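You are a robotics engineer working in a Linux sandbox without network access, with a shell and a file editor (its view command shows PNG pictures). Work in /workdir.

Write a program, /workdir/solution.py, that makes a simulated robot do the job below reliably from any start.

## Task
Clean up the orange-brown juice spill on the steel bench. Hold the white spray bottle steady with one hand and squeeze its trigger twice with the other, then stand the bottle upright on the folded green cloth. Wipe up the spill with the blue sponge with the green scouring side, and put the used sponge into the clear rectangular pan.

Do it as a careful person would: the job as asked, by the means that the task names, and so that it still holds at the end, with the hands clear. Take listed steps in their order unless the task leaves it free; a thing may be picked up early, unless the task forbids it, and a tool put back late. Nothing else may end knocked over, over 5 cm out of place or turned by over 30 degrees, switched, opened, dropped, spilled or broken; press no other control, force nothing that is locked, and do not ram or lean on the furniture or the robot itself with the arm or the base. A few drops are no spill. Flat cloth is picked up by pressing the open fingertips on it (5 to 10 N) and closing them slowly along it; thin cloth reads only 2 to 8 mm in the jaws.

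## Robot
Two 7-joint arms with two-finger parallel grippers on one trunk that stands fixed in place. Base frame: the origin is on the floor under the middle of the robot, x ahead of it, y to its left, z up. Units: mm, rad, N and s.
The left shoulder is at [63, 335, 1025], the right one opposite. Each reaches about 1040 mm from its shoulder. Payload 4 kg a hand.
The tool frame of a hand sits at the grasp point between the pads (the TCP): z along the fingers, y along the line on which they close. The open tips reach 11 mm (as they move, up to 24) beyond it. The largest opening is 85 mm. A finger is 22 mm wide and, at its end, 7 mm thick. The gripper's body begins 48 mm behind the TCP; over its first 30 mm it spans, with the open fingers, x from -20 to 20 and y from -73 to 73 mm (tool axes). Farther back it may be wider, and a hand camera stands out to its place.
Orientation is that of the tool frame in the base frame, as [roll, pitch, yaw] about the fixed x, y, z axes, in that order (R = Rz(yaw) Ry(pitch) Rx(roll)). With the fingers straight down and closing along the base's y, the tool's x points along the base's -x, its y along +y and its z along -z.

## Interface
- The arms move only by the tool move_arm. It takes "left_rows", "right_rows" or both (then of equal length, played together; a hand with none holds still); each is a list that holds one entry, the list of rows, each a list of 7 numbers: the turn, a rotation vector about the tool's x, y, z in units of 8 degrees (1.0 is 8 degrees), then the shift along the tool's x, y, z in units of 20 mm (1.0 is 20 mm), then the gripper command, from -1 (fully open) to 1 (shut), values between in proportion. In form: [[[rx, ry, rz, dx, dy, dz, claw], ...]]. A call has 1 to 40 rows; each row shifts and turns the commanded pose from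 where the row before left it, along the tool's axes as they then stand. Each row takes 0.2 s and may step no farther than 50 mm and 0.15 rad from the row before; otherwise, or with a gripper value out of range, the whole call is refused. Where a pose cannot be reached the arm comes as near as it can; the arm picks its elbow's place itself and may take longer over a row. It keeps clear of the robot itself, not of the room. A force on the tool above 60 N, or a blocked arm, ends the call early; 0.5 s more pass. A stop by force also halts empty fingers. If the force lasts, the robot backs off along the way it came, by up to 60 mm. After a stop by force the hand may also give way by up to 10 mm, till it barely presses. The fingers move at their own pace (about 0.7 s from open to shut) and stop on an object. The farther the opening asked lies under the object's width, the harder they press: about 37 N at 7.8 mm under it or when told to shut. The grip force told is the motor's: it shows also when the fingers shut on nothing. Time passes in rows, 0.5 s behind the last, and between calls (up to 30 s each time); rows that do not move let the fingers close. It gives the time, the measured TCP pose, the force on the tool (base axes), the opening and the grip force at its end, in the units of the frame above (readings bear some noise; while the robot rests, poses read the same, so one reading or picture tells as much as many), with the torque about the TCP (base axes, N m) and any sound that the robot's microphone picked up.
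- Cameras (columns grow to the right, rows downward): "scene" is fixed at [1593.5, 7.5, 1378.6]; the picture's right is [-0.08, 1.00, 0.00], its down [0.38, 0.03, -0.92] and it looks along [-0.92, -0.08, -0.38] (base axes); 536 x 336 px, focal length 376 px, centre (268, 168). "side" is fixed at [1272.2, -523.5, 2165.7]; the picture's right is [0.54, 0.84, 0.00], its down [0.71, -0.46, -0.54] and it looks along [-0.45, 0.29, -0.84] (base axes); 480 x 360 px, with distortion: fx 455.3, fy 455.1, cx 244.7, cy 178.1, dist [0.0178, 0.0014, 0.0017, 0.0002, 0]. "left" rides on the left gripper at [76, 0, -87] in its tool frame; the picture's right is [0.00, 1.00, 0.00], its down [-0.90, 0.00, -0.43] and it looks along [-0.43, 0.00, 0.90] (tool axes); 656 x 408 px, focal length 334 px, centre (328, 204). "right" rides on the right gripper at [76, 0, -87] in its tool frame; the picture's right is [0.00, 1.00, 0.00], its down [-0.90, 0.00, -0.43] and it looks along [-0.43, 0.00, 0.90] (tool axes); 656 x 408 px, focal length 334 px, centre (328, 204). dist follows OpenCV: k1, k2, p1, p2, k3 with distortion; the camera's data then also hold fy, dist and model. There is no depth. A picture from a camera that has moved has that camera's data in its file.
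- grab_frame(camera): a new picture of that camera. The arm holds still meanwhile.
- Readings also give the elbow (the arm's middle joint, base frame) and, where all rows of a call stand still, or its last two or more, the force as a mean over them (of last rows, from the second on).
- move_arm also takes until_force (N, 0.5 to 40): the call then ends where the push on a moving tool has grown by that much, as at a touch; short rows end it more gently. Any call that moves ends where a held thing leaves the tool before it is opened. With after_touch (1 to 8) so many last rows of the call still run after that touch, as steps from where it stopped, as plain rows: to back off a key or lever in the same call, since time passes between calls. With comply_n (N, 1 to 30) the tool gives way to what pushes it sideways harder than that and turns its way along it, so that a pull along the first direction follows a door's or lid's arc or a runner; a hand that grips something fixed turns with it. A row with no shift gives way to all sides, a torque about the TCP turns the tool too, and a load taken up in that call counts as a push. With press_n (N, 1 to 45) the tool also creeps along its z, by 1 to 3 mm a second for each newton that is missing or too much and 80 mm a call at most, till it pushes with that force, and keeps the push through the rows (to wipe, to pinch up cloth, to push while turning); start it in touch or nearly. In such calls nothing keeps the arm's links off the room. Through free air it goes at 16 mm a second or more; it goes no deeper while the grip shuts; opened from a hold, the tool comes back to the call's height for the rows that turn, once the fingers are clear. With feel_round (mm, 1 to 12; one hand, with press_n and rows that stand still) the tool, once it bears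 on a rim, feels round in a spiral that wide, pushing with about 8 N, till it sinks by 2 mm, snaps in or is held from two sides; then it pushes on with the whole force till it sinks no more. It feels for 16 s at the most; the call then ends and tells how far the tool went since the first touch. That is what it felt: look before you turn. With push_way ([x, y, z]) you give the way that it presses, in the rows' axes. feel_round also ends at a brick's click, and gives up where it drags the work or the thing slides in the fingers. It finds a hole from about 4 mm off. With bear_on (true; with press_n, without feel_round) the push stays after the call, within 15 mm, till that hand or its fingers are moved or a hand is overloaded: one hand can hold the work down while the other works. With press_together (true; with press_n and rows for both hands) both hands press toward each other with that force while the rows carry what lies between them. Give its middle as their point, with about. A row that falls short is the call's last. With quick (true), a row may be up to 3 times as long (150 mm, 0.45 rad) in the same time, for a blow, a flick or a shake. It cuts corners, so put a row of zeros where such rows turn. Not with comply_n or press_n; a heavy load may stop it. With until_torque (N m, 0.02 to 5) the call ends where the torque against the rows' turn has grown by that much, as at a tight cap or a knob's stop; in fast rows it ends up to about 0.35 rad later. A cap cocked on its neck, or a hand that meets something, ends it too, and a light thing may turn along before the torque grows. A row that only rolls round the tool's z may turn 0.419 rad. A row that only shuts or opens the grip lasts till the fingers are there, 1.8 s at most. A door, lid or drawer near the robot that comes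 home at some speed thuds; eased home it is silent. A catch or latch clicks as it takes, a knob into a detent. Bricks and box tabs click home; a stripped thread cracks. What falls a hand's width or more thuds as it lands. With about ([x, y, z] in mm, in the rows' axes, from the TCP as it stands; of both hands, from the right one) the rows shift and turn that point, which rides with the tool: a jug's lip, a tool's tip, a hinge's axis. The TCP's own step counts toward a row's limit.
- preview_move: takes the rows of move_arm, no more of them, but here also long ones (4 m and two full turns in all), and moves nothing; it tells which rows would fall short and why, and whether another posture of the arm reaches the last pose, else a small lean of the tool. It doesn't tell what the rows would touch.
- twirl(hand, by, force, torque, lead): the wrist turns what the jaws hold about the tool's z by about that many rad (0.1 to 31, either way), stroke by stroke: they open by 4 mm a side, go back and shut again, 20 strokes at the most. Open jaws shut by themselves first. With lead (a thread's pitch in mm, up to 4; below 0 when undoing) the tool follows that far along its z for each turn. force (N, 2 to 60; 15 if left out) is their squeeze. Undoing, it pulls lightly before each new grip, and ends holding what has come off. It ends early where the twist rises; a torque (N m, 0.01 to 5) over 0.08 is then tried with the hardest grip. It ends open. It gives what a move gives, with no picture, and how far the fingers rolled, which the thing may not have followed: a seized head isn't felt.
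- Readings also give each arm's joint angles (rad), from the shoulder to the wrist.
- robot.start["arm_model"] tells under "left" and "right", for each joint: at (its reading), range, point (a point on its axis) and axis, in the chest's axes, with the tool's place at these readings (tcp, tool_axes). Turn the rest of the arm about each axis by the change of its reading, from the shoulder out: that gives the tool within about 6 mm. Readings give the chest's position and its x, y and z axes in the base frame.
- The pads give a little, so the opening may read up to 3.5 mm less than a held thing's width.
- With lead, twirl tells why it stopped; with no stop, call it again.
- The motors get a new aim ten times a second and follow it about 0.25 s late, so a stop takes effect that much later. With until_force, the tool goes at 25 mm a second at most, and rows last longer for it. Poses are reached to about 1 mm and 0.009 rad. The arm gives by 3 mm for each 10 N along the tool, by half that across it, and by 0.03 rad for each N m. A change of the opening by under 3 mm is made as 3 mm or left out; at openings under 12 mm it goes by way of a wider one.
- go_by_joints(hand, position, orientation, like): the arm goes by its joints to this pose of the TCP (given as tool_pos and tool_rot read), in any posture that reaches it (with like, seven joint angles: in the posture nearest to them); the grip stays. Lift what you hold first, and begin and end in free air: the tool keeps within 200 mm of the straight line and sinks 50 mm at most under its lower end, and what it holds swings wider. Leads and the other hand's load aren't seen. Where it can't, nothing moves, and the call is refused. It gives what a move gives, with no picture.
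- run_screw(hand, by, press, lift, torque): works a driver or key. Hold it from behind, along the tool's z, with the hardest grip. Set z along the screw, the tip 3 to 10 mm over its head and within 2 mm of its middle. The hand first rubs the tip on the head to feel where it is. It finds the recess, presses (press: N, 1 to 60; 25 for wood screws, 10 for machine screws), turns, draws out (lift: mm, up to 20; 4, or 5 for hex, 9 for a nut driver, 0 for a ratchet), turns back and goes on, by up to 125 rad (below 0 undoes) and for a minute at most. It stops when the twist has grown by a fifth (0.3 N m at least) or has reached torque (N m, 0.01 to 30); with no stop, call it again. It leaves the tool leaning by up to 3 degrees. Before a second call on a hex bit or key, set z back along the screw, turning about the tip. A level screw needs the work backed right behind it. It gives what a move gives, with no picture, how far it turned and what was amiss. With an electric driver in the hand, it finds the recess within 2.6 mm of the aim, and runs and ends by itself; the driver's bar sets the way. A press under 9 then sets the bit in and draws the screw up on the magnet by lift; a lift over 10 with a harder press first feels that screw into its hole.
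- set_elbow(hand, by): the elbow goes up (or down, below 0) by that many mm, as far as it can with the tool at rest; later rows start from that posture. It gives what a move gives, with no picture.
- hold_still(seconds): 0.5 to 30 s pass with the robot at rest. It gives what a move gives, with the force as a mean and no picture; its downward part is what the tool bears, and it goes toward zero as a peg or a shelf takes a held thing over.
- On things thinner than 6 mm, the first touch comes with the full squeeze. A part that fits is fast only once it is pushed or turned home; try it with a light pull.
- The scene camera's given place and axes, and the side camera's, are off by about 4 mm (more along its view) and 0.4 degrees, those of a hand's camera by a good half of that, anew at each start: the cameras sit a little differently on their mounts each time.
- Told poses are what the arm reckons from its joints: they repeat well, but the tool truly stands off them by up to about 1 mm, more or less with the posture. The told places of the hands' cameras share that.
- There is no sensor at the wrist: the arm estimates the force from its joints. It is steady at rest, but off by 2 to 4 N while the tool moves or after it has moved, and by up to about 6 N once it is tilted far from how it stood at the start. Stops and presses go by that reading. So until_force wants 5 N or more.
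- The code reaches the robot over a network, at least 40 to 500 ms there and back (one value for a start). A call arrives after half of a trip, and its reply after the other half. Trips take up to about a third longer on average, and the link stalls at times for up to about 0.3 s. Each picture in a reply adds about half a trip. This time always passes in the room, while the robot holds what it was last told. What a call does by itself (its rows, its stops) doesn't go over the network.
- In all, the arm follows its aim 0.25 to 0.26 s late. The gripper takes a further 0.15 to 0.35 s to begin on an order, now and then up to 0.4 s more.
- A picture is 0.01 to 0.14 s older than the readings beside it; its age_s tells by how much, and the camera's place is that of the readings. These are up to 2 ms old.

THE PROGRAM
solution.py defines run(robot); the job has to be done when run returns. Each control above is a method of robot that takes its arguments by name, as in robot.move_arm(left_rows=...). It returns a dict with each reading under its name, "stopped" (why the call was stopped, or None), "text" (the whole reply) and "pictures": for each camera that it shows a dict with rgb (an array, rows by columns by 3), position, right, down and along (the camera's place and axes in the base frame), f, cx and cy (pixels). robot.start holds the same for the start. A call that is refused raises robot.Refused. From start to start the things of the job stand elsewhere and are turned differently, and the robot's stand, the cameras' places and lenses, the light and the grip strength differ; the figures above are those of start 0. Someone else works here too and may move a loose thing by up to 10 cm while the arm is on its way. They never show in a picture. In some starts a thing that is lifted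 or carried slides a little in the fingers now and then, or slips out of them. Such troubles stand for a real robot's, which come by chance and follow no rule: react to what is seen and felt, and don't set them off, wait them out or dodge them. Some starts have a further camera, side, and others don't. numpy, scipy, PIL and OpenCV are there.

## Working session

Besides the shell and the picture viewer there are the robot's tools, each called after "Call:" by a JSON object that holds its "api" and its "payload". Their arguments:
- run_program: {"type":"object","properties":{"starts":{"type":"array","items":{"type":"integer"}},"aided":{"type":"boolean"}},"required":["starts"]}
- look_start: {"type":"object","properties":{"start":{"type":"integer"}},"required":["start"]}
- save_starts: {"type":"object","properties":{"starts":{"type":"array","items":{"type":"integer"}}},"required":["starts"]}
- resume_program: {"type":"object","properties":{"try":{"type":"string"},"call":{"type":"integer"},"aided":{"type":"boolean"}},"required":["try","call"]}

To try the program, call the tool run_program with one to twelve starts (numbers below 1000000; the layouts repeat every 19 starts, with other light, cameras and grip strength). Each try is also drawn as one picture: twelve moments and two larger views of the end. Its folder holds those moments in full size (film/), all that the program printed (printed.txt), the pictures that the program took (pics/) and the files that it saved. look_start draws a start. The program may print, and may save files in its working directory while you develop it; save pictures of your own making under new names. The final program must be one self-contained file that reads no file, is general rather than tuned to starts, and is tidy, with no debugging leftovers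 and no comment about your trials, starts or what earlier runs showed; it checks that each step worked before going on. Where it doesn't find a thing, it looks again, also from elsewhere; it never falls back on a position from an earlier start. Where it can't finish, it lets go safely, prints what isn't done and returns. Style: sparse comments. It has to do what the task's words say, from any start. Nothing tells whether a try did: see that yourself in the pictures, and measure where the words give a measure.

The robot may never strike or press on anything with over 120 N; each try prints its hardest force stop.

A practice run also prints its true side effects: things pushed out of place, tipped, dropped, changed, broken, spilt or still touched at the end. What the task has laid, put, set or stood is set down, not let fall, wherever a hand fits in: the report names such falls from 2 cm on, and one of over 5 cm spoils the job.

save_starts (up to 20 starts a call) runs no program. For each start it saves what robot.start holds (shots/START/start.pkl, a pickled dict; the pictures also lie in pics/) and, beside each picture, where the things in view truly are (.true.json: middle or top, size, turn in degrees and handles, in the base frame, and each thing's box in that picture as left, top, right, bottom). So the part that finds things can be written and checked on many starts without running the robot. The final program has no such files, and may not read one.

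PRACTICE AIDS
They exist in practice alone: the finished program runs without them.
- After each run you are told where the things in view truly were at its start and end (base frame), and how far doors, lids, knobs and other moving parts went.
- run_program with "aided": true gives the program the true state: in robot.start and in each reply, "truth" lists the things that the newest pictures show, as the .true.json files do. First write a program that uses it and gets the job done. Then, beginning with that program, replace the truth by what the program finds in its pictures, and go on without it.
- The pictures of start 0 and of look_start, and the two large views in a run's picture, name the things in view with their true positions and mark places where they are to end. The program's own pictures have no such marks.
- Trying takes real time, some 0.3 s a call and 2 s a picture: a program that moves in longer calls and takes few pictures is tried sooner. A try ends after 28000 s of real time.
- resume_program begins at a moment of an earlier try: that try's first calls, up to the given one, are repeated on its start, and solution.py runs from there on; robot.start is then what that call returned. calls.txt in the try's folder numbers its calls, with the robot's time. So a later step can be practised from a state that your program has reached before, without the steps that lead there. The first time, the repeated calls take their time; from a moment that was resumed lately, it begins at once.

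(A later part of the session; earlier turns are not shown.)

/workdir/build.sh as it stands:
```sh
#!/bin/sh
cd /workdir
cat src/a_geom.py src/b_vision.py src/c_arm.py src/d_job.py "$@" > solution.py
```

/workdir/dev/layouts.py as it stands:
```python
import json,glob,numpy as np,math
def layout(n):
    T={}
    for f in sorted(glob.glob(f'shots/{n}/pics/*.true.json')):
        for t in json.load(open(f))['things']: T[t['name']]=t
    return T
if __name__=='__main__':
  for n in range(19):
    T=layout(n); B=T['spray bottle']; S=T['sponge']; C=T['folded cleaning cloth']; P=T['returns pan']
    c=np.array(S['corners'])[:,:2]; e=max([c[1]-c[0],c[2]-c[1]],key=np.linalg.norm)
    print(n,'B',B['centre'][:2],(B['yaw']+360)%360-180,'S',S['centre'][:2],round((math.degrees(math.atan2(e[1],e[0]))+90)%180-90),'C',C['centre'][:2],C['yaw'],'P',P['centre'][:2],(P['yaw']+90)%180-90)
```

```bash
cd /workdir && cat src/c_arm.py; cat dev/fake.py | head -220
```

```text
# ---------------------------------------------------------------- the arms

Box = namedtuple("Box", "pose low high")
Plan = namedtuple("Plan", "cost way joints note")
ROOM = [Box(np.eye(4), (480, -2000, 0), (2000, 2000, BENCH)), Box(np.eye(4), (-150, -500, 0), (200, 500, 760)),
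        Box(np.eye(4), (-85, -35, 0), (-20, 35, 2000))]
CLUTTER = Box(np.eye(4), (520, -2000, 0), (2000, 2000, BENCH + 100))


class Trouble(Exception):
    """A step did not work."""


class Refusal(Trouble):
    """The robot did not take a call."""


def box_of(pose, shape):
    return Box(pose, (-shape[0], -shape[1], 0), shape)


def boxes_of_bottle(pose):
    return [Box(pose, (-54, -29, 0), (54, 29, 125)), Box(pose, (-42, -22, 125), (58, 22, 271))]


def clearance(points, radii, boxes, balls=()):
    """The least gap between the obstacles and balls at points[..., n, 3]."""
    least = np.full(points.shape[:-1], np.inf)
    for box in boxes:
        local = apply(np.linalg.inv(box.pose), points)
        out = np.maximum(box.low - local, local - box.high)
        least = np.minimum(least, np.linalg.norm(np.maximum(out, 0), axis=-1) + np.minimum(out.max(-1), 0))
    for ball in balls:
        least = np.minimum(least, np.linalg.norm(points - ball[:3], axis=-1) - ball[3])
    return (least - radii).min(-1)


def zyz_angles(M):
    a, b, c = math.atan2(M[1, 2], M[0, 2]), math.acos(np.clip(M[2, 2], -1, 1)), math.atan2(M[2, 1], -M[2, 0])
    return (a, b, c), (a - math.copysign(math.pi, a), -b, c - math.copysign(math.pi, c))


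class Chain:
    """An arm's kinematics, for many postures at once."""

    LINK_RADII = np.array([55, 55, 55, 55, 50, 50, 50])
    MOST_LEVERAGE = 1760        # at which the shoulder still lifts the full bottle

    def __init__(self, start, side):
        model = start["arm_model"][side]
        axes, origin = np.array(start["chest axes"]).T, np.array(start["chest position"])
        self.at = np.array(model["at"])
        self.low, self.high = np.array(model["range"]).T
        self.points = np.array(model["point"]) @ axes.T + origin
        self.axes = np.array([unit(axes @ a) for a in model["axis"]])
        self.tcp = axes @ model["tcp"] + origin
        self.rot = Rotation.from_matrix(axes @ np.array(model["tool_axes"]).T).as_matrix()
        self.skews = [np.cross(np.eye(3), a) for a in self.axes]
        tcp, _, P, A = (v[0] for v in self.forward(np.zeros((1, 7))))
        self.signs = np.sign(A.sum(1))
        self.shoulder = P[1]
        self.upper, self.fore, self.hand = np.diff([P[1, 2], P[3, 2], P[5, 2], tcp[2]])

    def forward(self, q):
        """The tool's place and axes, and each joint's point and axis."""
        R, t = np.tile(np.eye(3), (len(q), 1, 1)), np.zeros((len(q), 3))
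        P, A = np.empty((len(q), 7, 3)), np.empty((len(q), 7, 3))
        for i, K in enumerate(self.skews):
            d = (q[:, i] - self.at[i])[:, None, None]
            P[:, i], A[:, i] = R @ self.points[i] + t, R @ self.axes[i]
            R = R @ (np.eye(3) + np.sin(d) * K + (1 - np.cos(d)) * (K @ K))
            t = P[:, i] - R @ self.points[i]
        return R @ self.tcp + t, R @ self.rot, P, A

    def links(self, q):
        """Points along the upper arm and the forearm."""
        P = self.forward(q)[2]
        return np.stack([P[:, i] + t * (P[:, i + 2] - P[:, i]) for i in (1, 3) for t in (0.25, 0.5, 0.75, 1)], 1)[:, :7]

    def toward(self, q, T):
        """One least-motion step toward a pose, as the arm's own control takes it, and the error before it."""
        tcp, rot, P, A = self.forward(q)
        J = np.concatenate([np.cross(A, tcp[:, None] - P) / 1000, A], 2)
        E = T[:3, :3] @ rot.transpose(0, 2, 1)
        error = np.hstack([(T[:3, 3] - tcp) / 1000, (E[:, [2, 0, 1], [1, 2, 0]] - E[:, [1, 2, 0], [2, 0, 1]]) / 2])
        w = np.linalg.solve(J.transpose(0, 2, 1) @ J + 1e-5 * np.eye(6), error[..., None])
        return q + (J @ w)[..., 0], np.linalg.norm(error, axis=1)

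    def limbs(self, T):
        """The directions of the upper arm and the forearm for raised elbows that bring the tool to a pose."""
        wrist = T[:3, 3] - self.hand * T[:3, 2] - self.shoulder
        d, v = np.linalg.norm(wrist), unit(wrist)
        along = (self.upper ** 2 - self.fore ** 2 + d * d) / (2 * d)
        high, across = unit(UP - v * v[2]), math.sqrt(max(self.upper ** 2 - along ** 2, 1))
        swivel = np.radians(np.arange(-60, 61, 15))[:, None]
        elbows = v * along + across * (np.cos(swivel) * high + np.sin(swivel) * np.cross(v, high))
        return elbows / self.upper, (wrist - elbows) / self.fore

    def leverage(self, upper, fore, hand):
        """The summed lever arms of elbow, wrist and tool about the shoulder, from the limbs' directions."""
        outward = upper[..., :2] / np.linalg.norm(upper[..., :2], axis=-1, keepdims=True)
        return ((3 * self.upper * upper + 2 * self.fore * fore + self.hand * hand)[..., :2] * outward).sum(-1)

    def leverage_at(self, q):
        tcp, _, P, _ = self.forward(q)
        shoulder, elbow, wrist = P[:, 1], P[:, 3], P[:, 5]
        return self.leverage((elbow - shoulder) / self.upper, (wrist - elbow) / self.fore, (tcp - wrist) / self.hand)

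    def strain(self, T, heavy=False):
        """A quick measure of how near a pose lies to the arm's limits; infinite beyond them."""
        stretch = np.linalg.norm(T[:3, 3] - self.hand * T[:3, 2] - self.shoulder) / (self.upper + self.fore)
        if not 0.36 < stretch < 0.992:
            return np.inf
        upper, fore = self.limbs(T)
        bend = math.acos(min((fore @ T[:3, 2]).max(), 1))
        spare = self.MOST_LEVERAGE - self.leverage(upper, fore, T[:3, 2])[2:-2].min() if heavy else np.inf
        if bend > 1.9 or spare < 0:
            return np.inf
        reach = ramp(stretch, 0.93, 0.99) + ramp(stretch, 0.5, 0.36)
        return 2 * reach + 2 * ramp(spare, 100, 0) + 3 * ramp(bend, 1.45, 1.9)

    def slack(self, q):
        return np.minimum(q - self.low, self.high - q).min(-1)

    def postures(self, T):
        """Postures with the elbow up that reach a pose."""
        found = []
        for u, f in zip(*self.limbs(T)):
            n = unit(np.cross(u, f))
            upper, fore = (np.column_stack([np.cross(n, w), n, w]) for w in (u, f))
            for a, b in itertools.product(zyz_angles(upper), zyz_angles(fore.T @ T[:3, :3] @ np.diag([-1, -1, 1]))):
                found.append(np.array([*a, math.acos(min(u @ f, 1)), *b]) * self.signs)
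        q = np.array(found)
        for _ in range(5):
            q, error = self.toward(q, T)
        return q[(error < 2e-3) & (self.slack(q) > 0.1)]

    def track(self, q, poses):
        """The joint paths on which the postures would follow the poses, and their worst errors."""
        path, worst = [q], np.zeros(len(q))
        for T in poses:
            for _ in range(3):
                q, error = self.toward(q, T)
            worst = np.maximum(worst, error)
            path.append(q)
        return np.stack(path, 1), worst


class Link:
    """The robot and its latest readings."""

    def __init__(self, robot):
        self.robot, self.readings = robot, robot.start

    def call(self, name, **arguments):
        try:
            reply = getattr(self.robot, name)(**arguments)
        except self.robot.Refused as refusal:
            raise Refusal(f"{name} was refused: {refusal}") from refusal
        self.readings = {**self.readings, **reply}
        return reply


class Arm:
    def __init__(self, link, side):
        self.link, self.side, self.other = link, side, None
        self.chain = Chain(link.readings, side)
        self.out = 1 if side == "left" else -1
        self.claw = -1.0
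        self.held = self.hold = self.width = None       # what it holds, its pose in the tool frame, its width

    def read(self, name):
        return self.link.readings[f"{self.side}_{name}"]

    @property
    def pose(self):
        T = shift(*self.read("tool_pos"))
        T[:3, :3] = Rotation.from_euler("xyz", self.read("tool_rot")).as_matrix()
        return T

    @property
    def joints(self):
        return np.array(self.read("joint angles"))

    @property
    def opening(self):
        return self.read("gripper_width")

    def balls(self):
        """Balls that cover the arm and its hand as they stand."""
        links = np.column_stack([self.chain.links(self.joints[None])[0], Chain.LINK_RADII])
        return np.vstack([placed(self.pose, hand_balls(self.opening)), links])

    def play(self, rows, **options):
        """Runs rows; returns why they were stopped, or None."""
        for i in range(0, len(rows), 40):
            chunk = [[float(v) for v in row] for row in rows[i:i + 40]]
            stopped = self.link.call("move_arm", **{f"{self.side}_rows": [chunk]}, **options)["stopped"]
            if stopped:
                return stopped
        return None

    def follow(self, way, step=35, angle=6, **options):
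        """Goes along straight lines through the way; returns why it was stopped, or None."""
        poses = [self.pose]
        poses += in_steps(poses + list(way), step, angle)
        rows = [[*np.degrees(turn_between(A, B)) / 8, *(np.linalg.inv(A) @ B)[:3, 3] / 20, self.claw]
                for A, B in zip(poses, poses[1:])]
        return self.play(rows, **options)

    def move(self, *way, **options):
        stopped = self.follow(way, **options)
        distance, angle = gap(self.pose, way[-1])
        if not stopped and (distance > 3 or angle > 2):
            stopped = self.follow(way[-1:], **options)
            distance, angle = gap(self.pose, way[-1])
        if stopped or distance > 8 or angle > 4:
            raise Trouble(f"the {self.side} hand did not arrive: {stopped or 'it fell short'}")

    def grip(self, opening):
        self.claw = float(np.clip(1 - 2 * opening / 85, -1, 1))
        self.play([[0, 0, 0, 0, 0, 0, self.claw]])

    def settle(self):
        """Lets the fingers come to rest."""
        self.link.call("hold_still", seconds=0.8)

    def effort(self, way, boxes, opening=85, heavy=False):
        """A quick measure of how awkward poses are; infinite where the hand cannot get to them."""
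        strain = 0
        for T in way:
            strain = max(strain, self.chain.strain(T, heavy))
            if np.isinf(strain):
                return strain
        hand = hand_balls(opening)
        room = clearance(np.array([apply(T, hand[:, :3]) for T in way]), hand[:, 3], ROOM[1:] + boxes).min()
        return strain + 2 * ramp(room, 25, 0) if room > 0 else np.inf

    def plan(self, choices, boxes, opening=None, here=False, heavy=False):
        """The cheapest of the choices (cost, way, note) with a posture to begin it in, or None.

        With here, the way is joined from the present pose and posture.
        """
        hand = hand_balls(self.opening if opening is None else opening)
        others = self.other.balls()
        best = None
        for base, way, note in sorted(choices, key=lambda c: c[0])[:40]:
            if best and base >= best.cost - 0.5:
                break
            if np.isinf(base) or any(np.isinf(self.chain.strain(T)) for T in way):
                continue
            poses = [self.pose if here else way[0]]
            poses += in_steps(poses + list(way), 30, 5)
            points = np.array([apply(T, hand[:, :3]) for T in poses[1:]])
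            room = clearance(points, hand[:, 3], ROOM[1:] + boxes, others).min()
            q = self.joints[None] if here else self.chain.postures(way[0])
            if room < 0 or not len(q):
                continue
            path, error = self.chain.track(q, poses[1:])
            links = self.chain.links(path.reshape(-1, 7)).reshape(len(q), -1, 7, 3)
            link_room = clearance(links, Chain.LINK_RADII, ROOM + boxes, others).min(1)
            slack = self.chain.slack(path[:, 1:]).min(1)
            jerk = np.abs(np.diff(path, axis=1)).max((1, 2))
            elbow = links[:, :, 3]
            cost = (base + 2 * ramp(room, 20, 0) + 2 * ramp(link_room, 70, 0) + 4 * ramp(slack, 0.45, 0)
                    + 5 * np.maximum(jerk - 0.15, 0) + ramp(elbow[..., 2].min(1), 1200, 1000)
                    + ramp((self.out * elbow[..., 1]).min(1), 200, 0) + 0.15 * np.abs(q - self.joints).sum(1))
            if heavy:
                leverage = self.chain.leverage_at(path.reshape(-1, 7)).reshape(len(q), -1)
                spare = Chain.MOST_LEVERAGE - leverage[:, 1:].max(1)
                cost += np.where(spare > 0, ramp(spare, 60, 0), np.inf)
            cost[(error > 0.02) | (slack < 0.06) | (jerk > 0.5) | (link_room < 5)] = np.inf
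            if cost.min() < (best.cost if best else np.inf):
                best = Plan(cost.min(), list(way), None if here else q[cost.argmin()], note)
        return best

    def joint_room(self, postures, boxes):
        """The gap to the obstacles at each of the postures."""
        hand = hand_balls(self.opening)
        tcp, rot = self.chain.forward(postures)[:2]
        points = np.hstack([hand[:, :3] @ rot.transpose(0, 2, 1) + tcp[:, None], self.chain.links(postures)])
        return clearance(points, np.r_[hand[:, 3], Chain.LINK_RADII], ROOM + boxes + [CLUTTER], self.other.balls())

    def joint_route(self, goal, boxes):
        """Postures that lead to the goal through free air; detours raise the upper arm and straighten the elbow."""
        start = self.joints
        wanted = min(45, self.joint_room(np.array([start, goal]), boxes).min() - 2)

        def lifted(q, by, open_by):
            return q - np.array([0, by * np.sign(math.cos(q[2])), 0, open_by, 0, 0, 0])

        routes = [[goal]]
        for by, open_by in ((0.15, 0), (0.3, 0), (0.15, 0.3), (0.5, 0), (0.4, 0.4), (0, -0.5), (0.5, -0.4)):
            routes += [[lifted((start + goal) / 2, by, open_by), goal],
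                       [lifted(start, by, open_by), lifted(goal, by, open_by), goal]]
        best = (-np.inf, None)
        for route in routes:
            if self.chain.slack(np.array(route)).min() > 0.05:
                path = np.vstack([np.linspace(a, b, 30) for a, b in zip([start] + route, route)])
                room = self.joint_room(path, boxes).min()
                if room >= wanted:
                    return route
                best = best_of([best, (room, route)])
        if best[0] < 10:
            raise Trouble(f"there is no free way for the {self.side} arm")
        return best[1]

    def hop(self, goal, splits=5):
        """Goes to a posture in pieces that keep the tool near a straight line; tells whether the arm took each."""
        path = np.linspace(self.joints, goal, 11)
        tcp, rot = self.chain.forward(path)[:2]
        line = np.linspace(tcp[0], tcp[-1], 11)
        straight = np.linalg.norm(tcp - line, axis=1).max() < 110 and tcp[:, 2].min() > line[:, 2].min() - 30
        if straight or not splits:
            try:
                reply = self.link.call("go_by_joints", hand=self.side, position=tcp[-1].tolist(), like=goal.tolist(),
                                       orientation=Rotation.from_matrix(rot[-1]).as_euler("xyz").tolist())
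                if reply["stopped"]:
                    raise Trouble(f"the {self.side} arm was stopped: {reply['stopped']}")
                return np.abs(self.joints - goal).max() < 0.3
            except Refusal:
                if not splits:
                    raise
        middle = max(path[[5, 4, 6, 3, 7]], key=lambda q: min(*np.abs(q[[1, 5]]), 0.3))
        return self.hop(middle, splits - 1) and self.hop(goal, splits - 1)

    def begin(self, plan, boxes):
        """Goes to the plan's first pose, in its posture."""
        if plan.joints is None:
            self.move(plan.way[0])
            return
        for _ in range(4):
            if all(self.hop(q) for q in self.joint_route(plan.joints, boxes)) or max(gap(self.pose, plan.way[0])) < 5:
                return
        raise Trouble(f"the {self.side} arm did not take its posture")

    def go(self, choices, boxes):
        """Goes through free air to the best of the poses (cost, pose)."""
        choices = [(cost, [T], None) for cost, T in choices]
        plan, straight = self.plan(choices, boxes), self.plan(choices, boxes, here=True)
        if straight and (not plan or straight.cost < plan.cost + 1.5):
            plan = straight
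        if not plan:
            raise Trouble(f"the {self.side} hand cannot get where it should")
        self.begin(plan, boxes)
import sys,pickle,time,traceback,io,contextlib,os
os.environ['OMP_NUM_THREADS']='1';os.environ['OPENBLAS_NUM_THREADS']='1'
sys.path.insert(0,'dev')
exec(''.join(open(f'src/{n}.py').read() for n in('a_geom','b_vision','c_arm','d_job')))
from layouts import layout
np.set_printoptions(precision=1,suppress=True,linewidth=200)
START=pickle.load(open('shots/0/start.pkl','rb'))
SPILLS=pickle.load(open('dev/spills.pkl','rb')) if os.path.exists('dev/spills.pkl') else {}
def world(n,rng=None):
    T=layout(n); B=T['spray bottle']; S=T['sponge']; C=T['folded cleaning cloth']; P=T['returns pan']
    c=np.array(S['corners'])[:,:2]; e=max([c[1]-c[0],c[2]-c[1]],key=np.linalg.norm)
    W={'bottle':standing(*B['centre'][:2],B['yaw']+180),'sponge':standing(*S['centre'][:2],bearing(e)),'cloth':standing(*C['centre'][:2],C['yaw']),'pan':standing(*P['centre'][:2],P['yaw'])}
    sp=SPILLS.get(n,np.array([min(max(P['centre'][0]+30,690),788),max(-190,P['centre'][1]+200)]))
    if rng is not None:
        R={'bottle':55,'sponge':50,'cloth':95,'pan':95}
        for k in W:
            for _ in range(50):
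                a=rng.uniform(0,6.3); r=rng.uniform(0,100) if rng.random()<0.5 else 0
                T=shift(r*math.cos(a),r*math.sin(a),0)@W[k]@yaw(rng.uniform(0,360))
                if T[0,3]>590 and all(np.linalg.norm((T-W[o])[:2,3])>R[k]+R[o]+10 for o in W if o!=k) and np.linalg.norm(T[:2,3]-sp)>R[k]+50: W[k]=T; break
    pts=np.array([(x,y) for x in range(-45,46,3) for y in range(-45,46,3) if (x/42)**2+(y/45)**2<=1])+sp
    return W,pts
class Fake:
    class Refused(Exception): pass
    def __init__(s,W):
        s.neck=False; s.W=W; s.ch={h:Chain(START,h) for h in('left','right')}; s.q={h:np.array(START[h+'_joint angles']) for h in s.ch}
        s.w={h:85. for h in s.ch}; s.f={h:0. for h in s.ch}; s.held={h:None for h in s.ch}; s.t=0; s.start={**START,**s.reply()}; s.worst={}; s.ev=[]
    def pose(s,h):
        p,R=s.ch[h].forward(s.q[h][None])[:2]; T=shift(*p[0]); T[:3,:3]=R[0]; return T
    def reply(s,stopped=None,text=''):
        r={'stopped':stopped,'text':text,'t':s.t}
        for h in s.ch:
            T=s.pose(h); r.update({h+'_tool_pos':T[:3,3],h+'_tool_rot':Rotation.from_matrix(T[:3,:3]).as_euler('xyz'),h+'_joint angles':s.q[h],h+'_gripper_width':s.w[h],h+'_grasp_force':s.f[h]})
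        return r
    def note(s,k,v):
        if v<s.worst.get(k,(1e9,))[0]: s.worst[k]=(round(float(v),2),round(s.t))
    def balls(s,h): return np.vstack([placed(s.pose(h),hand_balls(s.w[h])),np.column_stack([s.ch[h].links(s.q[h][None])[0],Chain.LINK_RADII])])
    def check(s,h):
        if s.held[h]: s.W[s.held[h][0]]=s.pose(h)@s.held[h][1]
        b=s.balls(h); s.note('slack',s.ch[h].slack(s.q[h])); s.note('arms',clearance(b[:,:3],b[:,3],[],s.balls('left' if h=='right' else 'right')))
        s.note('room',clearance(b[:,:3],b[:,3],ROOM[1:]))
        for k,T in s.W.items():
            if np.linalg.norm(apply(T,(0,0,200 if k=='bottle' and (h=='right' and s.held['left'] or s.w[h]<50 and s.pose(h)[2,3]>970) else 50))-s.pose(h)[:3,3])>135:
                s.note(k,clearance(b[:,:3],b[:,3],boxes_of_bottle(T) if k=='bottle' else [box_of(T,SHAPES[k])]))
    def go_by_joints(s,hand,position,orientation,like):
        d=np.abs(np.array(like)-s.q[hand]).max()
        for q in np.linspace(s.q[hand],like,12): s.q[hand]=q; s.check(hand)
        s.t+=3*d+.5; return s.reply()
    def hold_still(s,seconds): s.t+=seconds; return s.reply()
    def move_arm(s,left_rows=None,right_rows=None,until_force=None,**k):
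        h='left' if left_rows else 'right'; rows=(left_rows or right_rows)[0]; T=s.pose(h); text=''; ch=s.ch[h]
        assert len(rows)<=40
        for r in rows:
            assert np.linalg.norm(r[3:6])*20<=50 and np.linalg.norm(r[:3])*math.radians(8)<=0.15 and abs(r[6])<=1,r
            D=shift(*np.array(r[3:6])*20); D[:3,:3]=Rotation.from_rotvec(np.radians(np.array(r[:3])*8)).as_matrix(); T=T@D
            for _ in range(4):
                q=ch.toward(s.q[h][None],T)[0][0]; s.q[h]=np.clip(s.q[h]+np.clip(q-s.q[h],-.3,.3),ch.low,ch.high)
            s.t+=.2; w=(1-r[6])*42.5; s.w[h]=w; s.f[h]=0; P=s.pose(h)
            if s.held[h] and w>(40 if s.neck else 60):
                k=s.held[h][0]; W=s.W[k]; s.W[k]=standing(*W[:2,3],bearing(W[:3,0]),20*(k=='bottle' and W[2,3]>810)); s.held[h]=None; s.ev.append(f'put {k} {W[:3,3]} {bearing(W[:3,0]):.0f}')
            if not s.held[h] and w<55:
                for k,z in(('bottle',98),('sponge',34))+((('bottle',190),) if w<5 else ()):
                    if np.linalg.norm(apply(s.W[k],(0,0,z))-P[:3,3])<20 and not(k=='sponge' and w<40):
                        if k=='sponge':
                            s.ev.append(f'skew{(bearing(s.W[k][:3,1])-bearing(P[:3,1])+90)%180-90:.0f} cant{math.degrees(math.asin(P[2,1])):.0f} lean{math.degrees(math.acos(-P[2,2])):.0f}')
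                            lean=math.degrees(math.atan2(P[2,0],-P[2,2])); s.W[k]=P@np.linalg.inv(sponge_grip(lean))
                        s.neck=z==190; s.held[h]=(k,np.linalg.inv(P)@s.W[k]); s.ev.append(f'{h[0]} takes {k}{"NECK"*s.neck} h{heading_of(P):.0f}')
                if s.held['left'] and h=='right' and np.linalg.norm(apply(s.W['bottle'],(10,0,202))-P[:3,3])<15 and w<48: s.w[h]=48; s.f[h]=30; text='heard: click'
            if s.held[h]: s.w[h],s.f[h]=(27 if s.neck else 56.4,37) if s.held[h][0]=='bottle' else (w,5)
            s.check(h)
            if until_force and s.held[h]:
                k=s.held[h][0]; W=s.W[k]; floor=820 if k=='bottle' and np.linalg.norm((W-s.W['cloth'])[:2,3])<80 else 801
                if W[2,3]<floor: return s.reply('force')
        s.t+=.5; return s.reply(None,text)
def trial(n,seed=None):
    W,pts=world(n,None if seed is None else np.random.default_rng(seed)); F=Fake(W)
    desc=' '.join(f'{k[0]}({T[0,3]:.0f},{T[1,3]:.0f},{bearing(T[:3,0]):.0f})' for k,T in W.items())
    class V:
        plain=1
        def sample(s,a,p): return np.ones(p.shape[:-1])
    Job.look=lambda s,*a:[V()]; Job.find=lambda s,name,v,known,near=None: F.W[name].copy() if name=='bottle' or near is None else min((F.W[name]@yaw(a) for a in(0,180)),key=lambda T:gap(T,near)[1])
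    Job.merge_bottle_views=lambda s,v,b,f:f
    globals().update(camera_offset=lambda *a:0,View=lambda *a:0)
    g=globals(); g['find_spill']=lambda v:pts; g['share_seen']=lambda *a:1; g['find_traces']=lambda v,s:[]; g['refit_bottle']=lambda v,p,m=None:(1,F.W['bottle'].copy())
    for nm in('plan_spraying','plan_turning'):
        if not hasattr(Job,'_'+nm): setattr(Job,'_'+nm,getattr(Job,nm))
        def f(s,nm=nm):
            r=getattr(s,'_'+nm)(); p=r[1] if nm=='plan_turning' else r; F.ev.append(nm[5]+(f'{p.cost:.1f}'+('' if p.note.lift>10 else 'SLIDE') if p else '-')); return r
        setattr(Job,nm,f)
    g['ATTEMPTS']=4
    t=time.time(); o=io.StringIO()
    with contextlib.redirect_stdout(o):
        try: run(F)
        except Exception: print(traceback.format_exc()[-600:])
    out=o.getvalue().strip().split('\n'); ok=out==['The job is done.']; bad={k:v for k,v in F.worst.items() if v[0]<(0.05 if k=='slack' else 5)}
    return ok and not bad,f"{n}/{seed} {desc} cpu{time.time()-t:.0f} t{F.t:.0f} {'' if ok else out[:3]+out[-1:]} {bad or ''}\n      "+'; '.join(F.ev[:16])
if __name__=='__main__':
    from multiprocessing import Pool
    if sys.argv[1]=='r': jobs=[(s%19,s) for s in range(int(sys.argv[2]),int(sys.argv[3]))]
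    elif sys.argv[1]=='s': jobs=[(int(s)%19,int(s)) for s in sys.argv[2:]]
    else: jobs=[(int(a),) for a in sys.argv[1:]]
    with Pool(2) as p: R=p.starmap(trial,jobs,1)
    for ok,txt in R:
        if not ok or sys.argv[1]!='r': print(txt)
    print(sum(r[0] for r in R),'of',len(R))
```

```bash
cd /workdir && time python3 dev/fake.py $(seq 0 18) 2>&1 | cut -c1-260
```

```text
0/None b(619,17,-106) s(662,171,172) c(713,416,-141) p(672,-497,-33) cpu3 t166  
      s1.2; l takes bottle h-106; put bottle [713. 416. 818.] -45; skew-8 cant-0 lean34; r takes sponge h-0; put sponge [ 672.  -497.   806.4] 20
1/None b(676,152,-88) s(659,-231,-96) c(772,398,176) p(749,-454,-111) cpu3 t160  
      s1.3; l takes bottle h-88; put bottle [772. 398. 818.] -45; skew0 cant0 lean27; r takes sponge h84; put sponge [ 749.  -454.   802.3] 20
2/None b(650,-54,65) s(834,-35,109) c(680,477,105) p(763,-458,-180) cpu14 t233  
      s-; t1.2; r takes bottle h65; put bottle [725.2  60.2 797.5] 45; s4.4; l takes bottle h45; put bottle [680. 477. 818.] -30; skew-10 cant-0 lean45; l takes sponge h-61; put sponge [685.2 -19.8 798. ] -30; skew-0 cant-0 lean34; r takes sponge h-30; put spo
3/None b(649,229,6) s(704,71,157) c(671,434,-165) p(749,-336,-88) cpu11 t206  
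      s-; t2.8; r takes bottle h6; put bottle [649. 229. 798.] 30; s4.4; l takes bottle h30; put bottle [671.  434.  817.1] -45; skew-0 cant-0 lean34; r takes sponge h-23; put sponge [ 749.  -336.   806.4] 40
4/None b(628,-21,120) s(794,29,98) c(693,552,119) p(702,-556,-165) cpu11 t254  
      s-; t6.1; l takes bottleNECK h30; put bottle [681.5 -14.9 798. ] 30; s4.1; l takes bottle h30; put bottle [693. 552. 818.] -30; skew-10 cant-0 lean45; l takes sponge h-72; put sponge [681.5  65.1 798. ] -0; skew-0 cant-0 lean20; r takes sponge h0; put sp
5/None b(732,436,128) s(654,169,122) c(687,639,80) p(685,-480,36) cpu11 t257  
      s-; t4.8; l takes bottleNECK h38; put bottle [732. 436. 798.] 60; s2.8; l takes bottle h60; put bottle [687. 639. 818.] -30; skew-0 cant-0 lean25; l takes sponge h-58; put sponge [679.4 117.3 798. ] 30; skew0 cant-0 lean20; r takes sponge h30; put sponge
6/None b(656,220,150) s(720,-81,-108) c(725,437,101) p(743,-568,-72) cpu8 t225  
      s-; t7.6; l takes bottleNECK h60; put bottle [719.7 219.5 798. ] 45; s3.1; l takes bottle h45; put bottle [725. 437. 818.] -45; skew0 cant0 lean34; r takes sponge h72; put sponge [ 743.  -568.   806.4] -20
7/None b(669,151,-106) s(788,-56,-145) c(723,428,-139) p(694,-447,177) cpu5 t179  
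      s-; t1.5; r takes bottle h74; put bottle [679.7  62.3 798. ] -90; s0.7; l takes bottle h-90; put bottle [723. 428. 818.] -45; skew0 cant0 lean27; r takes sponge h35; put sponge [ 694.  -447.   806.4] -50
8/None b(586,164,-6) s(757,-74,-103) c(684,352,89) p(643,-420,-72) cpu11 t219  
      s-; t2.5; r takes bottle h-6; put bottle [628.2 176.5 798. ] 30; s4.7; l takes bottle h30; put bottle [684. 352. 818.] -45; skew0 cant0 lean34; r takes sponge h77; put sponge [ 643.  -420.   810.4] -20
9/None b(590,172,21) s(621,-8,117) c(657,541,53) p(650,-383,-108) cpu14 t213  
      s-; t9.5; r takes bottle h21; put bottle [629.7 189.3 798. ] 30; s4.7; l takes bottle h30; put bottle [657. 541. 818.] -45; skew8 cant0 lean20; r takes sponge h109; put sponge [ 650.  -383.   798.2] 20
10/None b(905,-2,67) s(709,83,147) c(735,324,-89) p(731,-378,118) cpu6 t200  
      s-; t13.2SLIDE; r takes bottle h67; put bottle [781.  -58.  796.7] 0; s2.9; l takes bottle h0; put bottle [735. 324. 818.] -45; skew-15 cant-0 lean34; r takes sponge h-18; put sponge [ 731.  -378.   810.4] -10
11/None b(624,105,-57) s(770,5,136) c(667,572,-161) p(720,-409,91) cpu3 t170  
      s2.8; l takes bottle h-57; put bottle [667.  572.  817.1] -45; skew-15 cant-0 lean34; r takes sponge h-29; put sponge [ 720.  -409.   810.4] -40
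12/None b(727,185,116) s(755,51,148) c(739,473,-22) p(653,-509,-107) cpu8 t223  
      s-; t5.1; l takes bottleNECK h26; put bottle [727. 185. 798.] 45; s3.4; l takes bottle h45; put bottle [739.  473.  817.1] -45; skew-15 cant-0 lean34; r takes sponge h-17; put sponge [ 653.  -509.   806.4] 20
13/None b(683,76,-19) s(626,-132,-132) c(712,431,-9) p(663,-397,25) cpu4 t169  
      s5.9; l takes bottle h-19; put bottle [712. 431. 818.] -45; skew-0 cant-0 lean34; r takes sponge h48; put sponge [ 663.  -397.   806.4] -30
14/None b(690,60,-58) s(831,124,-107) c(752,441,-166) p(719,-328,5) cpu6 t194  
      s1.4; l takes bottle h-58; put bottle [752. 441. 818.] -45; skew18 cant0 lean45; r takes sponge h55; put sponge [689.  72. 798.] 60; skew0 cant0 lean20; r takes sponge h60; put sponge [ 719.  -328.   802.3] -40
15/None b(698,-25,32) s(629,-174,180) c(662,345,107) p(759,-346,-9) cpu3 t174  
      s4.0; l takes bottle h32; put bottle [662. 345. 818.] -45; skew-0 cant-0 lean34; r takes sponge h0; put sponge [ 759.  -346.   806.4] 40
16/None b(610,162,158) s(734,8,164) c(653,515,22) p(672,-438,29) cpu7 t204  
      s-; t5.3; r takes bottle h-22; put bottle [610. 162. 798.] -90; s0.7; l takes bottle h-90; put bottle [653. 515. 818.] -45; skew-0 cant-0 lean34; r takes sponge h-16; put sponge [ 672.  -438.   810.4] -20
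17/None b(750,147,-154) s(863,-15,-114) c(706,317,-4) p(767,-427,-89) cpu5 t190  
      s-; t5.1; r takes bottle h26; put bottle [728.  50. 798.] -90; s1.1; l takes bottle h-90; put bottle [706. 317. 818.] -60; skew15 cant0 lean34; r takes sponge h51; put sponge [ 767.  -427.   806.4] -40
18/None b(702,43,-109) s(711,-89,-165) c(673,318,-112) p(718,-555,148) cpu6 t181  
      s-; t0.9; r takes bottle h71; put bottle [688.  50. 798.] -90; s0.9; l takes bottle h-90; put bottle [673.  318.  817.1] -60; skew0 cant0 lean27; r takes sponge h15; put sponge [ 718.  -555.   802.3] 20
19 of 19
real	1m11.892s
user	2m16.917s
sys	0m0.183s
```

```bash
cd /workdir && cat dev/spy.py; cat dev/drop.py; cat dev/lg.sh; sed -n 285,312p src/d_job.py
```

```text
import builtins, pickle, time, traceback
np.set_printoptions(precision=1, suppress=True, linewidth=200)
LOG = open('log.txt', 'w')
def log(*a): builtins.print(*a, file=LOG, flush=True)
def print(*a): log('PRINT', *a); builtins.print(*a)
NAMES = {'spray bottle': 'bottle', 'sponge': 'sponge', 'folded cleaning cloth': 'cloth', 'returns pan': 'pan'}
TRUE, RAW, NV, CALLS = {}, {}, [0], [0]
def true_pose(k, t):
    if k == 'sponge':
        C = np.array(t['corners'])[:, :2]; e = max([C[1]-C[0], C[2]-C[1]], key=np.linalg.norm)
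        return shift(*t['centre'][:2], t['centre'][2]-16) @ yaw(bearing(e))
    if k == 'bottle':
        if t['tilt'] > 60 and not LY: LY.append(1); log('   lying', t)
        return shift(*t['centre']) @ yaw(t['yaw']+180) @ pitch(t['tilt']) @ shift(-1.5, 0, -135)
    return shift(*t['centre'][:2], t['foot_top_z'][0]) @ yaw(t['yaw'])
JOB = []; LY = []
_ji = Job.__init__
def ji(self, robot): _ji(self, robot); JOB.append(self); log('offsets', *self.offsets.values())
Job.__init__ = ji
_call = Link.call
def call(self, name, **k):
    CALLS[0] += 1
    try: r = _call(self, name, **k)
    except Trouble as e: log('  !! refused', e); raise
    o = ''
    for t in r.get('truth') or []:
        n = NAMES.get(t['name'])
        if n:
            if n in RAW and np.linalg.norm(np.array(t['centre'])-RAW[n]['centre']) > 1.5: o += f" | {n} {np.round(t['centre']).astype(int)}" + (f" y{t['yaw']:.0f} t{t.get('tilt')}" if 'yaw' in t else '')
            RAW[n] = t; TRUE[n] = true_pose(n, t)
    heard = [l for l in r['text'].split('\n') if l.startswith('heard')]
    h = k.get('hand') or k.get('camera') or ('left' if 'left_rows' in k else 'right'); R = self.readings
    n = len((k.get(h+'_rows') or [[]])[0])
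    if name == 'go_by_joints':
        dq = np.abs(np.array(R[h+'_joint angles']) - k['like']).max()
        de = np.linalg.norm(getattr(JOB[0], h).chain.forward(np.array([k['like']]))[2][0, 3] - R[h+'_elbow'])
        if dq > 0.15: o += f' dq{dq:.2f} elbow{de:.0f} ' + str(np.round(k['like'], 2).tolist()) + str(R[h+'_joint angles'])
    if name == 'move_arm' and JOB and getattr(JOB[0], h).held == 'bottle': o += f" lev{getattr(JOB[0], h).chain.leverage_at(np.array([R[h+'_joint angles']]))[0]:.0f}"
    if name != 'grab_frame' or o or heard:
        log(f"  {CALLS[0]} t{R['t']} {name[:2]}{n or ''} {h[0]} {np.round(R[h+'_tool_pos']).astype(int)} F{np.round(R[h+'_contact_force']).astype(int)} w{R[h+'_gripper_width']} g{R[h+'_grasp_force']}{o}", *heard, (r['stopped'] or '').replace('stopped in ', '').replace('the force on the tool changed by as much as was asked', 'TOUCH').split(';')[0][:100])
    return r
Link.call = call
_init = View.__init__
def init(self, picture, hands=(), blinds=(), offset=(0, 0, 0)):
    _init(self, picture, hands, blinds, offset)
    if not len(hands): return
    self.id = NV[0]; NV[0] += 1
    pickle.dump(dict(picture={**picture, 'rgb': cv2.imencode('.png', np.asarray(picture['rgb']))[1]}, hands=hands, blinds=blinds, offset=offset, true=dict(TRUE), raw=dict(RAW)), open(f'v{self.id:03d}.pkl', 'wb'))
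View.__init__ = init
def errs(n, T):
    if T is None: return 'NONE'
    if n == 'bottle' and lies(T) and n in RAW: return f"LYING centre {apply(T, (1.5, 0, 135))} true {RAW[n]['centre']} axis {bearing(T[:3,2]):.0f} up {T[2,1:3].round(2).tolist()}"
    if n not in TRUE: return f'at {T[:3,3]} {bearing(T[:3,0]):.0f}'
    per = dict(bottle=360, cloth=90).get(n, 180); U = TRUE[n]
    return f"at {T[:3,3]} {bearing(T[:3,0]):.0f} err {np.linalg.norm((T-U)[:2,3]):.1f} {(bearing(T[:3,0])-bearing(U[:3,0])+per/2)%per-per/2:.1f}"
FINDS = []
def spied(fname, nameof):
    f = globals()[fname]
    def g(views, *a, **k):
        t = time.process_time(); r = f(views, *a, **k); n = nameof(a)
        if 'bottle' in fname and DEPTH[0]: return r
        log(f"    SEE {fname} {n} v{[v.id for v in views]} q{r[0]:.2f} {errs(n, r[1])} ({time.process_time()-t:.1f}s)")
        FINDS.append((fname, n, [v.id for v in views], [x for x in a if isinstance(x, (np.ndarray, type(None)))], r)); pickle.dump(FINDS, open('finds.pkl', 'wb'))
        return r
    globals()[fname] = g
DEPTH = [0]
def nested(fname):
    f = globals()[fname]
    def g(*a, **k):
        DEPTH[0] += 1
        try: return f(*a, **k)
        finally: DEPTH[0] -= 1
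    globals()[fname] = g; spied(fname, lambda a: 'bottle')
for n in ('find_standing_bottle', 'find_fallen_bottle', 'refind_bottle', 'find_held_bottle'): nested(n)
spied('refit_bottle', lambda a: 'bottle'); spied('find_pan', lambda a: 'pan')
spied('find_sponge', lambda a: 'sponge'); spied('find_cloth', lambda a: 'cloth')
_fs, _ft = find_spill, find_traces
def find_spill(views):
    s = _fs(views); log('    SEE spill', None if s is None else (s.mean(0), np.ptp(s, axis=0))); pickle.dump(s, open('spill.pkl', 'wb')); return s
def find_traces(views, spill):
    s = _ft(views, spill); log('    SEE traces', [v.id for v in views], None if s is None else len(s), s.mean(0) if s is not None and len(s) else ''); return s
def traced(n):
    f = getattr(Job, n)
    def g(self, *a, **k):
        log('>', n, *[x.side if isinstance(x, Arm) else x for x in a if isinstance(x, (str, Arm))]); r = f(self, *a, **k)
        p = r[1] if isinstance(r, tuple) and len(r) == 2 else r
        if n.startswith('plan'): log('   plan cost', p and round(p.cost, 1))
        return r
    setattr(Job, n, g)
for n in 'survey take shift_to plan_spraying plan_turning plan_wiping plan_fetching spray squeeze stand_bottle wipe stow_sponge free_hands let_go set_down plan_righting right_bottle put_aside'.split():
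    if hasattr(Job, n): traced(n)
_run = run
def run(robot):
    try: _run(robot)
    except Exception: log(traceback.format_exc()); raise
ATTEMPTS = 8

_carry = Job.carry
DROPPED = []
def carry(self, arm, *way):
    tilt = math.degrees(math.acos(min(1, (way[-1] @ arm.hold)[2, 2])))
    if arm.held == 'bottle' and tilt > 30 and not DROPPED:
        DROPPED.append(1); rng = np.random.default_rng(int(abs(self.seen['pan'][1, 3]) * 10))
        _carry(self, arm, *way[:-1]); part = in_steps([way[-2], way[-1]], 22, 4); k = int(rng.integers(5, len(part)))
        _carry(self, arm, part[k]); shut = rng.random() < 0.7; log('DROP at', 4 * (k + 1), shut)
        rows = [[0] * 6 + [1 - 2 * 64 / 85]] * 2 + [[0] * 6 + [1]] * 5 if shut else [[0] * 6 + [-1]] * 6
        arm.play(rows)
        if not shut: arm.grip(0)
        self.check_hold(arm)
    _carry(self, arm, *way)
Job.carry = carry
#!/bin/sh
# usage: lg.sh run from to
sed -n "$2,$3p" /workdir/runs/$1/log.txt | grep -v "^  [0-9]* t[0-9.]* go [lr] [^|]*$" | sed 's/ ([0-9.]*s)//; s/    SEE /  S /; s/\. /  /g; s/  */ /g' | cut -c1-150
    def let_go(self, arm, opening=85):
        """Opens the hand round a thing that stands, and draws back."""
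        name, pose, arm.held = arm.held, arm.pose @ arm.hold, None
        height = CLOTH[2] if name == "bottle" and pose[2, 3] > BENCH + CLOTH[2] / 2 else 0
        self.seen[name] = standing(*pose[:2, 3], bearing(pose[:3, 0]), height)
        if name == "sponge":
            arm.grip(opening)
            arm.move(raised(arm.pose, 45), step=12)
        elif arm.opening < 36:
            self.leave_neck(arm)
        else:
            arm.grip(opening)
            arm.move(*bottle_approach(arm, arm.pose)[1::-1], step=18)

    def leave_neck(self, arm):
        """Draws the fingers out level, under the trigger, and feels that the bottle has not come along."""
        far, near, grasp = bottle_approach(arm, arm.pose)
        for level in self.seen["bottle"][2, 3] + np.array([185, 181]):
            arm.grip(NECK_LOOSE)
            arm.move(*(raised(T, level - T[2, 3]) for T in (grasp, near)), step=10)
            arm.grip(0)
            if arm.opening < 20:
                arm.move(far, step=18)
                return
            arm.move(grasp, step=8)
        raise Trouble("the bottle clings to the fingers")

    def take(self, arm, name, plan):
```

```bash
cd /workdir && ./build.sh dev/spy.py && tail -3 solution.py && ls runs | tail -3
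```

```text
    try: _run(robot)
    except Exception: log(traceback.format_exc()); raise
ATTEMPTS = 8
040_start116
041_start116
042_start116
```

Call:
{"api": "run_program", "payload": {"starts": [116,107,105,100,4,5], "aided": true}}

```text
start 116: the program ran to its end; ended at 366 s after 141 calls; force stops 0; side effects: none; picture: runs/043_start116/film.png
truly, at the start (base frame, mm): spray bottle middle [650.0, -54.0, 935.0], turned -115.0 degrees; spray bottle trigger middle [666.0, -21.0, 1025.0], turned to -0.0 degrees (shut 0.0, open 20.0); folded cleaning cloth middle [680.0, 477.0, 810.0], turned 105.0 degrees; sponge middle [834.0, -35.0, 816.0]; returns pan middle [763.0, -458.0, 850.0], turned -180.0 degrees
truly, at the end (base frame, mm): spray bottle middle [680.0, 477.0, 955.0], turned 151.0 degrees; spray bottle trigger middle [712.0, 459.0, 1045.0], turned to -0.0 degrees (shut 0.0, open 20.0); folded cleaning cloth middle [680.0, 477.0, 810.0], turned 105.0 degrees; sponge middle [763.0, -461.0, 820.0]; returns pan middle [763.0, -458.0, 850.0], turned -180.0 degrees; thermometer button middle [935.0, -57.0, 819.0], slid to -0.0 (shut 0.0, open 3.0); probe thermometer middle [935.0, -136.0, 809.0], turned -90.0 degrees
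truly, parts that move: spray bottle trigger turns from 0 (shut) to 20 (open) degrees: -0 at the start, -0 to 20 on the way, -0 at the end; thermometer button slides from 0 (shut) to 3 (open) mm: -0 at the start, -0 to -0 on the way, -0 at the end; printer switch turns from -22 (shut) to 22 (open) degrees: -22 at the start, -22 to -22 on the way, -22 at the end; sealer switch turns from -22 (shut) to 22 (open) degrees: -22 at the start, -22 to -22 on the way, -22 at the end; print button slides from 0 (shut) to 3 (open) mm: -0 at the start, -0 to -0 on the way, -0 at the end; printer lid turns from 0 (shut) to 80 (open) degrees: -0 at the start, -0 to -0 on the way, -0 at the end; deli scale tare button slides from 0 (shut) to 2 (open) mm: -0 at the start, -0 to -0 on the way, -0 at the end
The job is done.

start 107: the program ran to its end; ended at 313 s after 127 calls; force stops 0; side effects: none; picture: runs/043_start107/film.png
truly, at the start (base frame, mm): spray bottle middle [727.0, 185.0, 935.0], turned -64.0 degrees; spray bottle trigger middle [711.0, 218.0, 1025.0], turned to -0.0 degrees (shut 0.0, open 20.0); folded cleaning cloth middle [739.0, 473.0, 810.0], turned -22.0 degrees; sponge middle [755.0, 51.0, 816.0]; returns pan middle [653.0, -509.0, 850.0], turned -107.0 degrees
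truly, at the end (base frame, mm): spray bottle middle [741.0, 471.0, 955.0], turned 136.0 degrees; spray bottle trigger middle [767.0, 445.0, 1045.0], turned to -0.0 degrees (shut 0.0, open 20.0); folded cleaning cloth middle [739.0, 473.0, 810.0], turned -22.0 degrees; sponge middle [655.0, -506.0, 820.0]; returns pan middle [653.0, -509.0, 850.0], turned -107.0 degrees
truly, parts that move: spray bottle trigger turns from 0 (shut) to 20 (open) degrees: -0 at the start, -0 to 20 on the way, -0 at the end; thermometer button slides from 0 (shut) to 3 (open) mm: -0 at the start, -0 to -0 on the way, -0 at the end; sealer switch turns from -22 (shut) to 22 (open) degrees: -22 at the start, -22 to -22 on the way, -22 at the end; printer switch turns from -22 (shut) to 22 (open) degrees: -22 at the start, -22 to -22 on the way, -22 at the end; print button slides from 0 (shut) to 3 (open) mm: -0 at the start, -0 to -0 on the way, -0 at the end; deli scale tare button slides from 0 (shut) to 2 (open) mm: -0 at the start, -0 to -0 on the way, -0 at the end
The job is done.

start 105: the program ran to its end; ended at 250 s after 119 calls; force stops 0; side effects: none; picture: runs/043_start105/film.png
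truly, at the start (base frame, mm): spray bottle middle [905.0, -2.0, 935.0], turned -113.0 degrees; spray bottle trigger middle [919.0, 32.0, 1025.0], turned to -0.0 degrees (shut 0.0, open 20.0); folded cleaning cloth middle [735.0, 324.0, 810.0], turned -89.0 degrees; sponge middle [709.0, 83.0, 816.0]; returns pan middle [731.0, -378.0, 850.0], turned 118.0 degrees
truly, at the end (base frame, mm): spray bottle middle [737.0, 321.0, 955.0], turned 135.0 degrees; spray bottle trigger middle [763.0, 295.0, 1045.0], turned to -0.0 degrees (shut 0.0, open 20.0); folded cleaning cloth middle [735.0, 324.0, 810.0], turned -89.0 degrees; sponge middle [737.0, -379.0, 820.0]; returns pan middle [731.0, -378.0, 850.0], turned 118.0 degrees
truly, parts that move: spray bottle trigger turns from 0 (shut) to 20 (open) degrees: -0 at the start, -0 to 20 on the way, -0 at the end; thermometer button slides from 0 (shut) to 3 (open) mm: -0 at the start, -0 to -0 on the way, -0 at the end; print button slides from 0 (shut) to 3 (open) mm: -0 at the start, -0 to -0 on the way, -0 at the end; printer switch turns from -22 (shut) to 22 (open) degrees: -22 at the start, -22 to -22 on the way, -22 at the end; deli scale tare button slides from 0 (shut) to 2 (open) mm: -0 at the start, -0 to -0 on the way, -0 at the end; printer lid turns from 0 (shut) to 80 (open) degrees: -0 at the start, -0 to -0 on the way, -0 at the end; sealer switch turns from -22 (shut) to 22 (open) degrees: -22 at the start, -22 to -22 on the way, -22 at the end
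The job is done.

start 100: the program ran to its end; ended at 398 s after 178 calls; force stops 0; side effects: none; picture: runs/043_start100/film.png
truly, at the start (base frame, mm): spray bottle middle [732.0, 436.0, 935.0], turned -52.0 degrees; spray bottle trigger middle [709.0, 465.0, 1025.0], turned to -0.0 degrees (shut 0.0, open 20.0); folded cleaning cloth middle [687.0, 639.0, 810.0], turned 80.0 degrees; sponge middle [654.0, 169.0, 816.0]; returns pan middle [685.0, -480.0, 850.0], turned 36.0 degrees
truly, at the end (base frame, mm): spray bottle middle [688.0, 640.0, 955.0], turned 150.0 degrees; spray bottle trigger middle [720.0, 621.0, 1045.0], turned to -0.0 degrees (shut 0.0, open 20.0); folded cleaning cloth middle [687.0, 639.0, 810.0], turned 80.0 degrees; sponge middle [689.0, -483.0, 820.0]; returns pan middle [685.0, -480.0, 850.0], turned 36.0 degrees; tub lid middle [925.0, -300.0, 885.0], turned -90.0 degrees
truly, parts that move: spray bottle trigger turns from 0 (shut) to 20 (open) degrees: -0 at the start, -0 to 20 on the way, -0 at the end; sealer switch turns from -22 (shut) to 22 (open) degrees: -22 at the start, -22 to -22 on the way, -22 at the end; thermometer button slides from 0 (shut) to 3 (open) mm: -0 at the start, -0 to -0 on the way, -0 at the end; printer switch turns from -22 (shut) to 22 (open) degrees: -22 at the start, -22 to -22 on the way, -22 at the end; print button slides from 0 (shut) to 3 (open) mm: -0 at the start, -0 to -0 on the way, -0 at the end; deli scale tare button slides from 0 (shut) to 2 (open) mm: -0 at the start, -0 to -0 on the way, -0 at the end
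Trouble: the bottle is not where it was.
Trouble: the bottle is not in the hand.
The job is done.

start 4: the program ran to its end; ended at 436 s after 194 calls; force stops 0; side effects: none; picture: runs/043_start4/film.png
truly, at the start (base frame, mm): spray bottle middle [628.0, -21.0, 935.0], turned -60.0 degrees; spray bottle trigger middle [609.0, 11.0, 1025.0], turned to -0.0 degrees (shut 0.0, open 20.0); folded cleaning cloth middle [693.0, 552.0, 810.0], turned 119.0 degrees; sponge middle [794.0, 29.0, 816.0]; returns pan middle [702.0, -556.0, 850.0], turned -165.0 degrees
truly, at the end (base frame, mm): spray bottle middle [690.0, 553.0, 955.0], turned 151.0 degrees; spray bottle trigger middle [722.0, 535.0, 1045.0], turned to -0.0 degrees (shut 0.0, open 20.0); folded cleaning cloth middle [693.0, 552.0, 810.0], turned 119.0 degrees; sponge middle [702.0, -557.0, 820.0]; returns pan middle [702.0, -556.0, 850.0], turned -165.0 degrees; tub lid middle [925.0, -350.0, 885.0], turned -90.0 degrees; expired brined feta tub middle [925.0, -350.0, 843.0], turned -90.0 degrees
truly, parts that move: spray bottle trigger turns from 0 (shut) to 20 (open) degrees: -0 at the start, -0 to 20 on the way, -0 at the end; thermometer button slides from 0 (shut) to 3 (open) mm: -0 at the start, -0 to -0 on the way, -0 at the end; printer switch turns from -22 (shut) to 22 (open) degrees: -22 at the start, -22 to -22 on the way, -22 at the end; sealer switch turns from -22 (shut) to 22 (open) degrees: -22 at the start, -22 to -22 on the way, -22 at the end; print button slides from 0 (shut) to 3 (open) mm: -0 at the start, -0 to -0 on the way, -0 at the end; shopping basket right handle turns from 90 (shut) to -12 (open) degrees: 90 at the start, 90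 to 90 on the way, 90 at the end; printer lid turns from 0 (shut) to 80 (open) degrees: -0 at the start, -0 to -0 on the way, -0 at the end; deli scale tare button slides from 0 (shut) to 2 (open) mm: -0 at the start, -0 to -0 on the way, -0 at the end
Trouble: the bottle is not in the hand.
Taking it again: the bottle is not in the hand.
The job is done.

start 5: the program ran to its end; ended at 345 s after 155 calls; force stops 0; side effects: none; picture: runs/043_start5/film.png
truly, at the start (base frame, mm): spray bottle middle [732.0, 436.0, 935.0], turned -52.0 degrees; spray bottle trigger middle [709.0, 465.0, 1025.0], turned to -0.0 degrees (shut 0.0, open 20.0); folded cleaning cloth middle [687.0, 639.0, 810.0], turned 80.0 degrees; sponge middle [654.0, 169.0, 816.0]; returns pan middle [685.0, -480.0, 850.0], turned 36.0 degrees
truly, at the end (base frame, mm): spray bottle middle [688.0, 638.0, 955.0], turned 149.0 degrees; spray bottle trigger middle [720.0, 619.0, 1045.0], turned to -0.0 degrees (shut 0.0, open 20.0); folded cleaning cloth middle [687.0, 639.0, 810.0], turned 80.0 degrees; sponge middle [690.0, -482.0, 820.0]; returns pan middle [685.0, -480.0, 850.0], turned 36.0 degrees; tub lid middle [925.0, -300.0, 885.0], turned -90.0 degrees
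truly, parts that move: spray bottle trigger turns from 0 (shut) to 20 (open) degrees: -0 at the start, -0 to 20 on the way, -0 at the end; sealer switch turns from -22 (shut) to 22 (open) degrees: -22 at the start, -22 to -22 on the way, -22 at the end; thermometer button slides from 0 (shut) to 3 (open) mm: -0 at the start, -0 to -0 on the way, -0 at the end; printer switch turns from -22 (shut) to 22 (open) degrees: -22 at the start, -22 to -22 on the way, -22 at the end; print button slides from 0 (shut) to 3 (open) mm: -0 at the start, -0 to -0 on the way, -0 at the end; deli scale tare button slides from 0 (shut) to 2 (open) mm: -0 at the start, -0 to -0 on the way, -0 at the end
Trouble: the bottle is not where it was.
The job is done.
```

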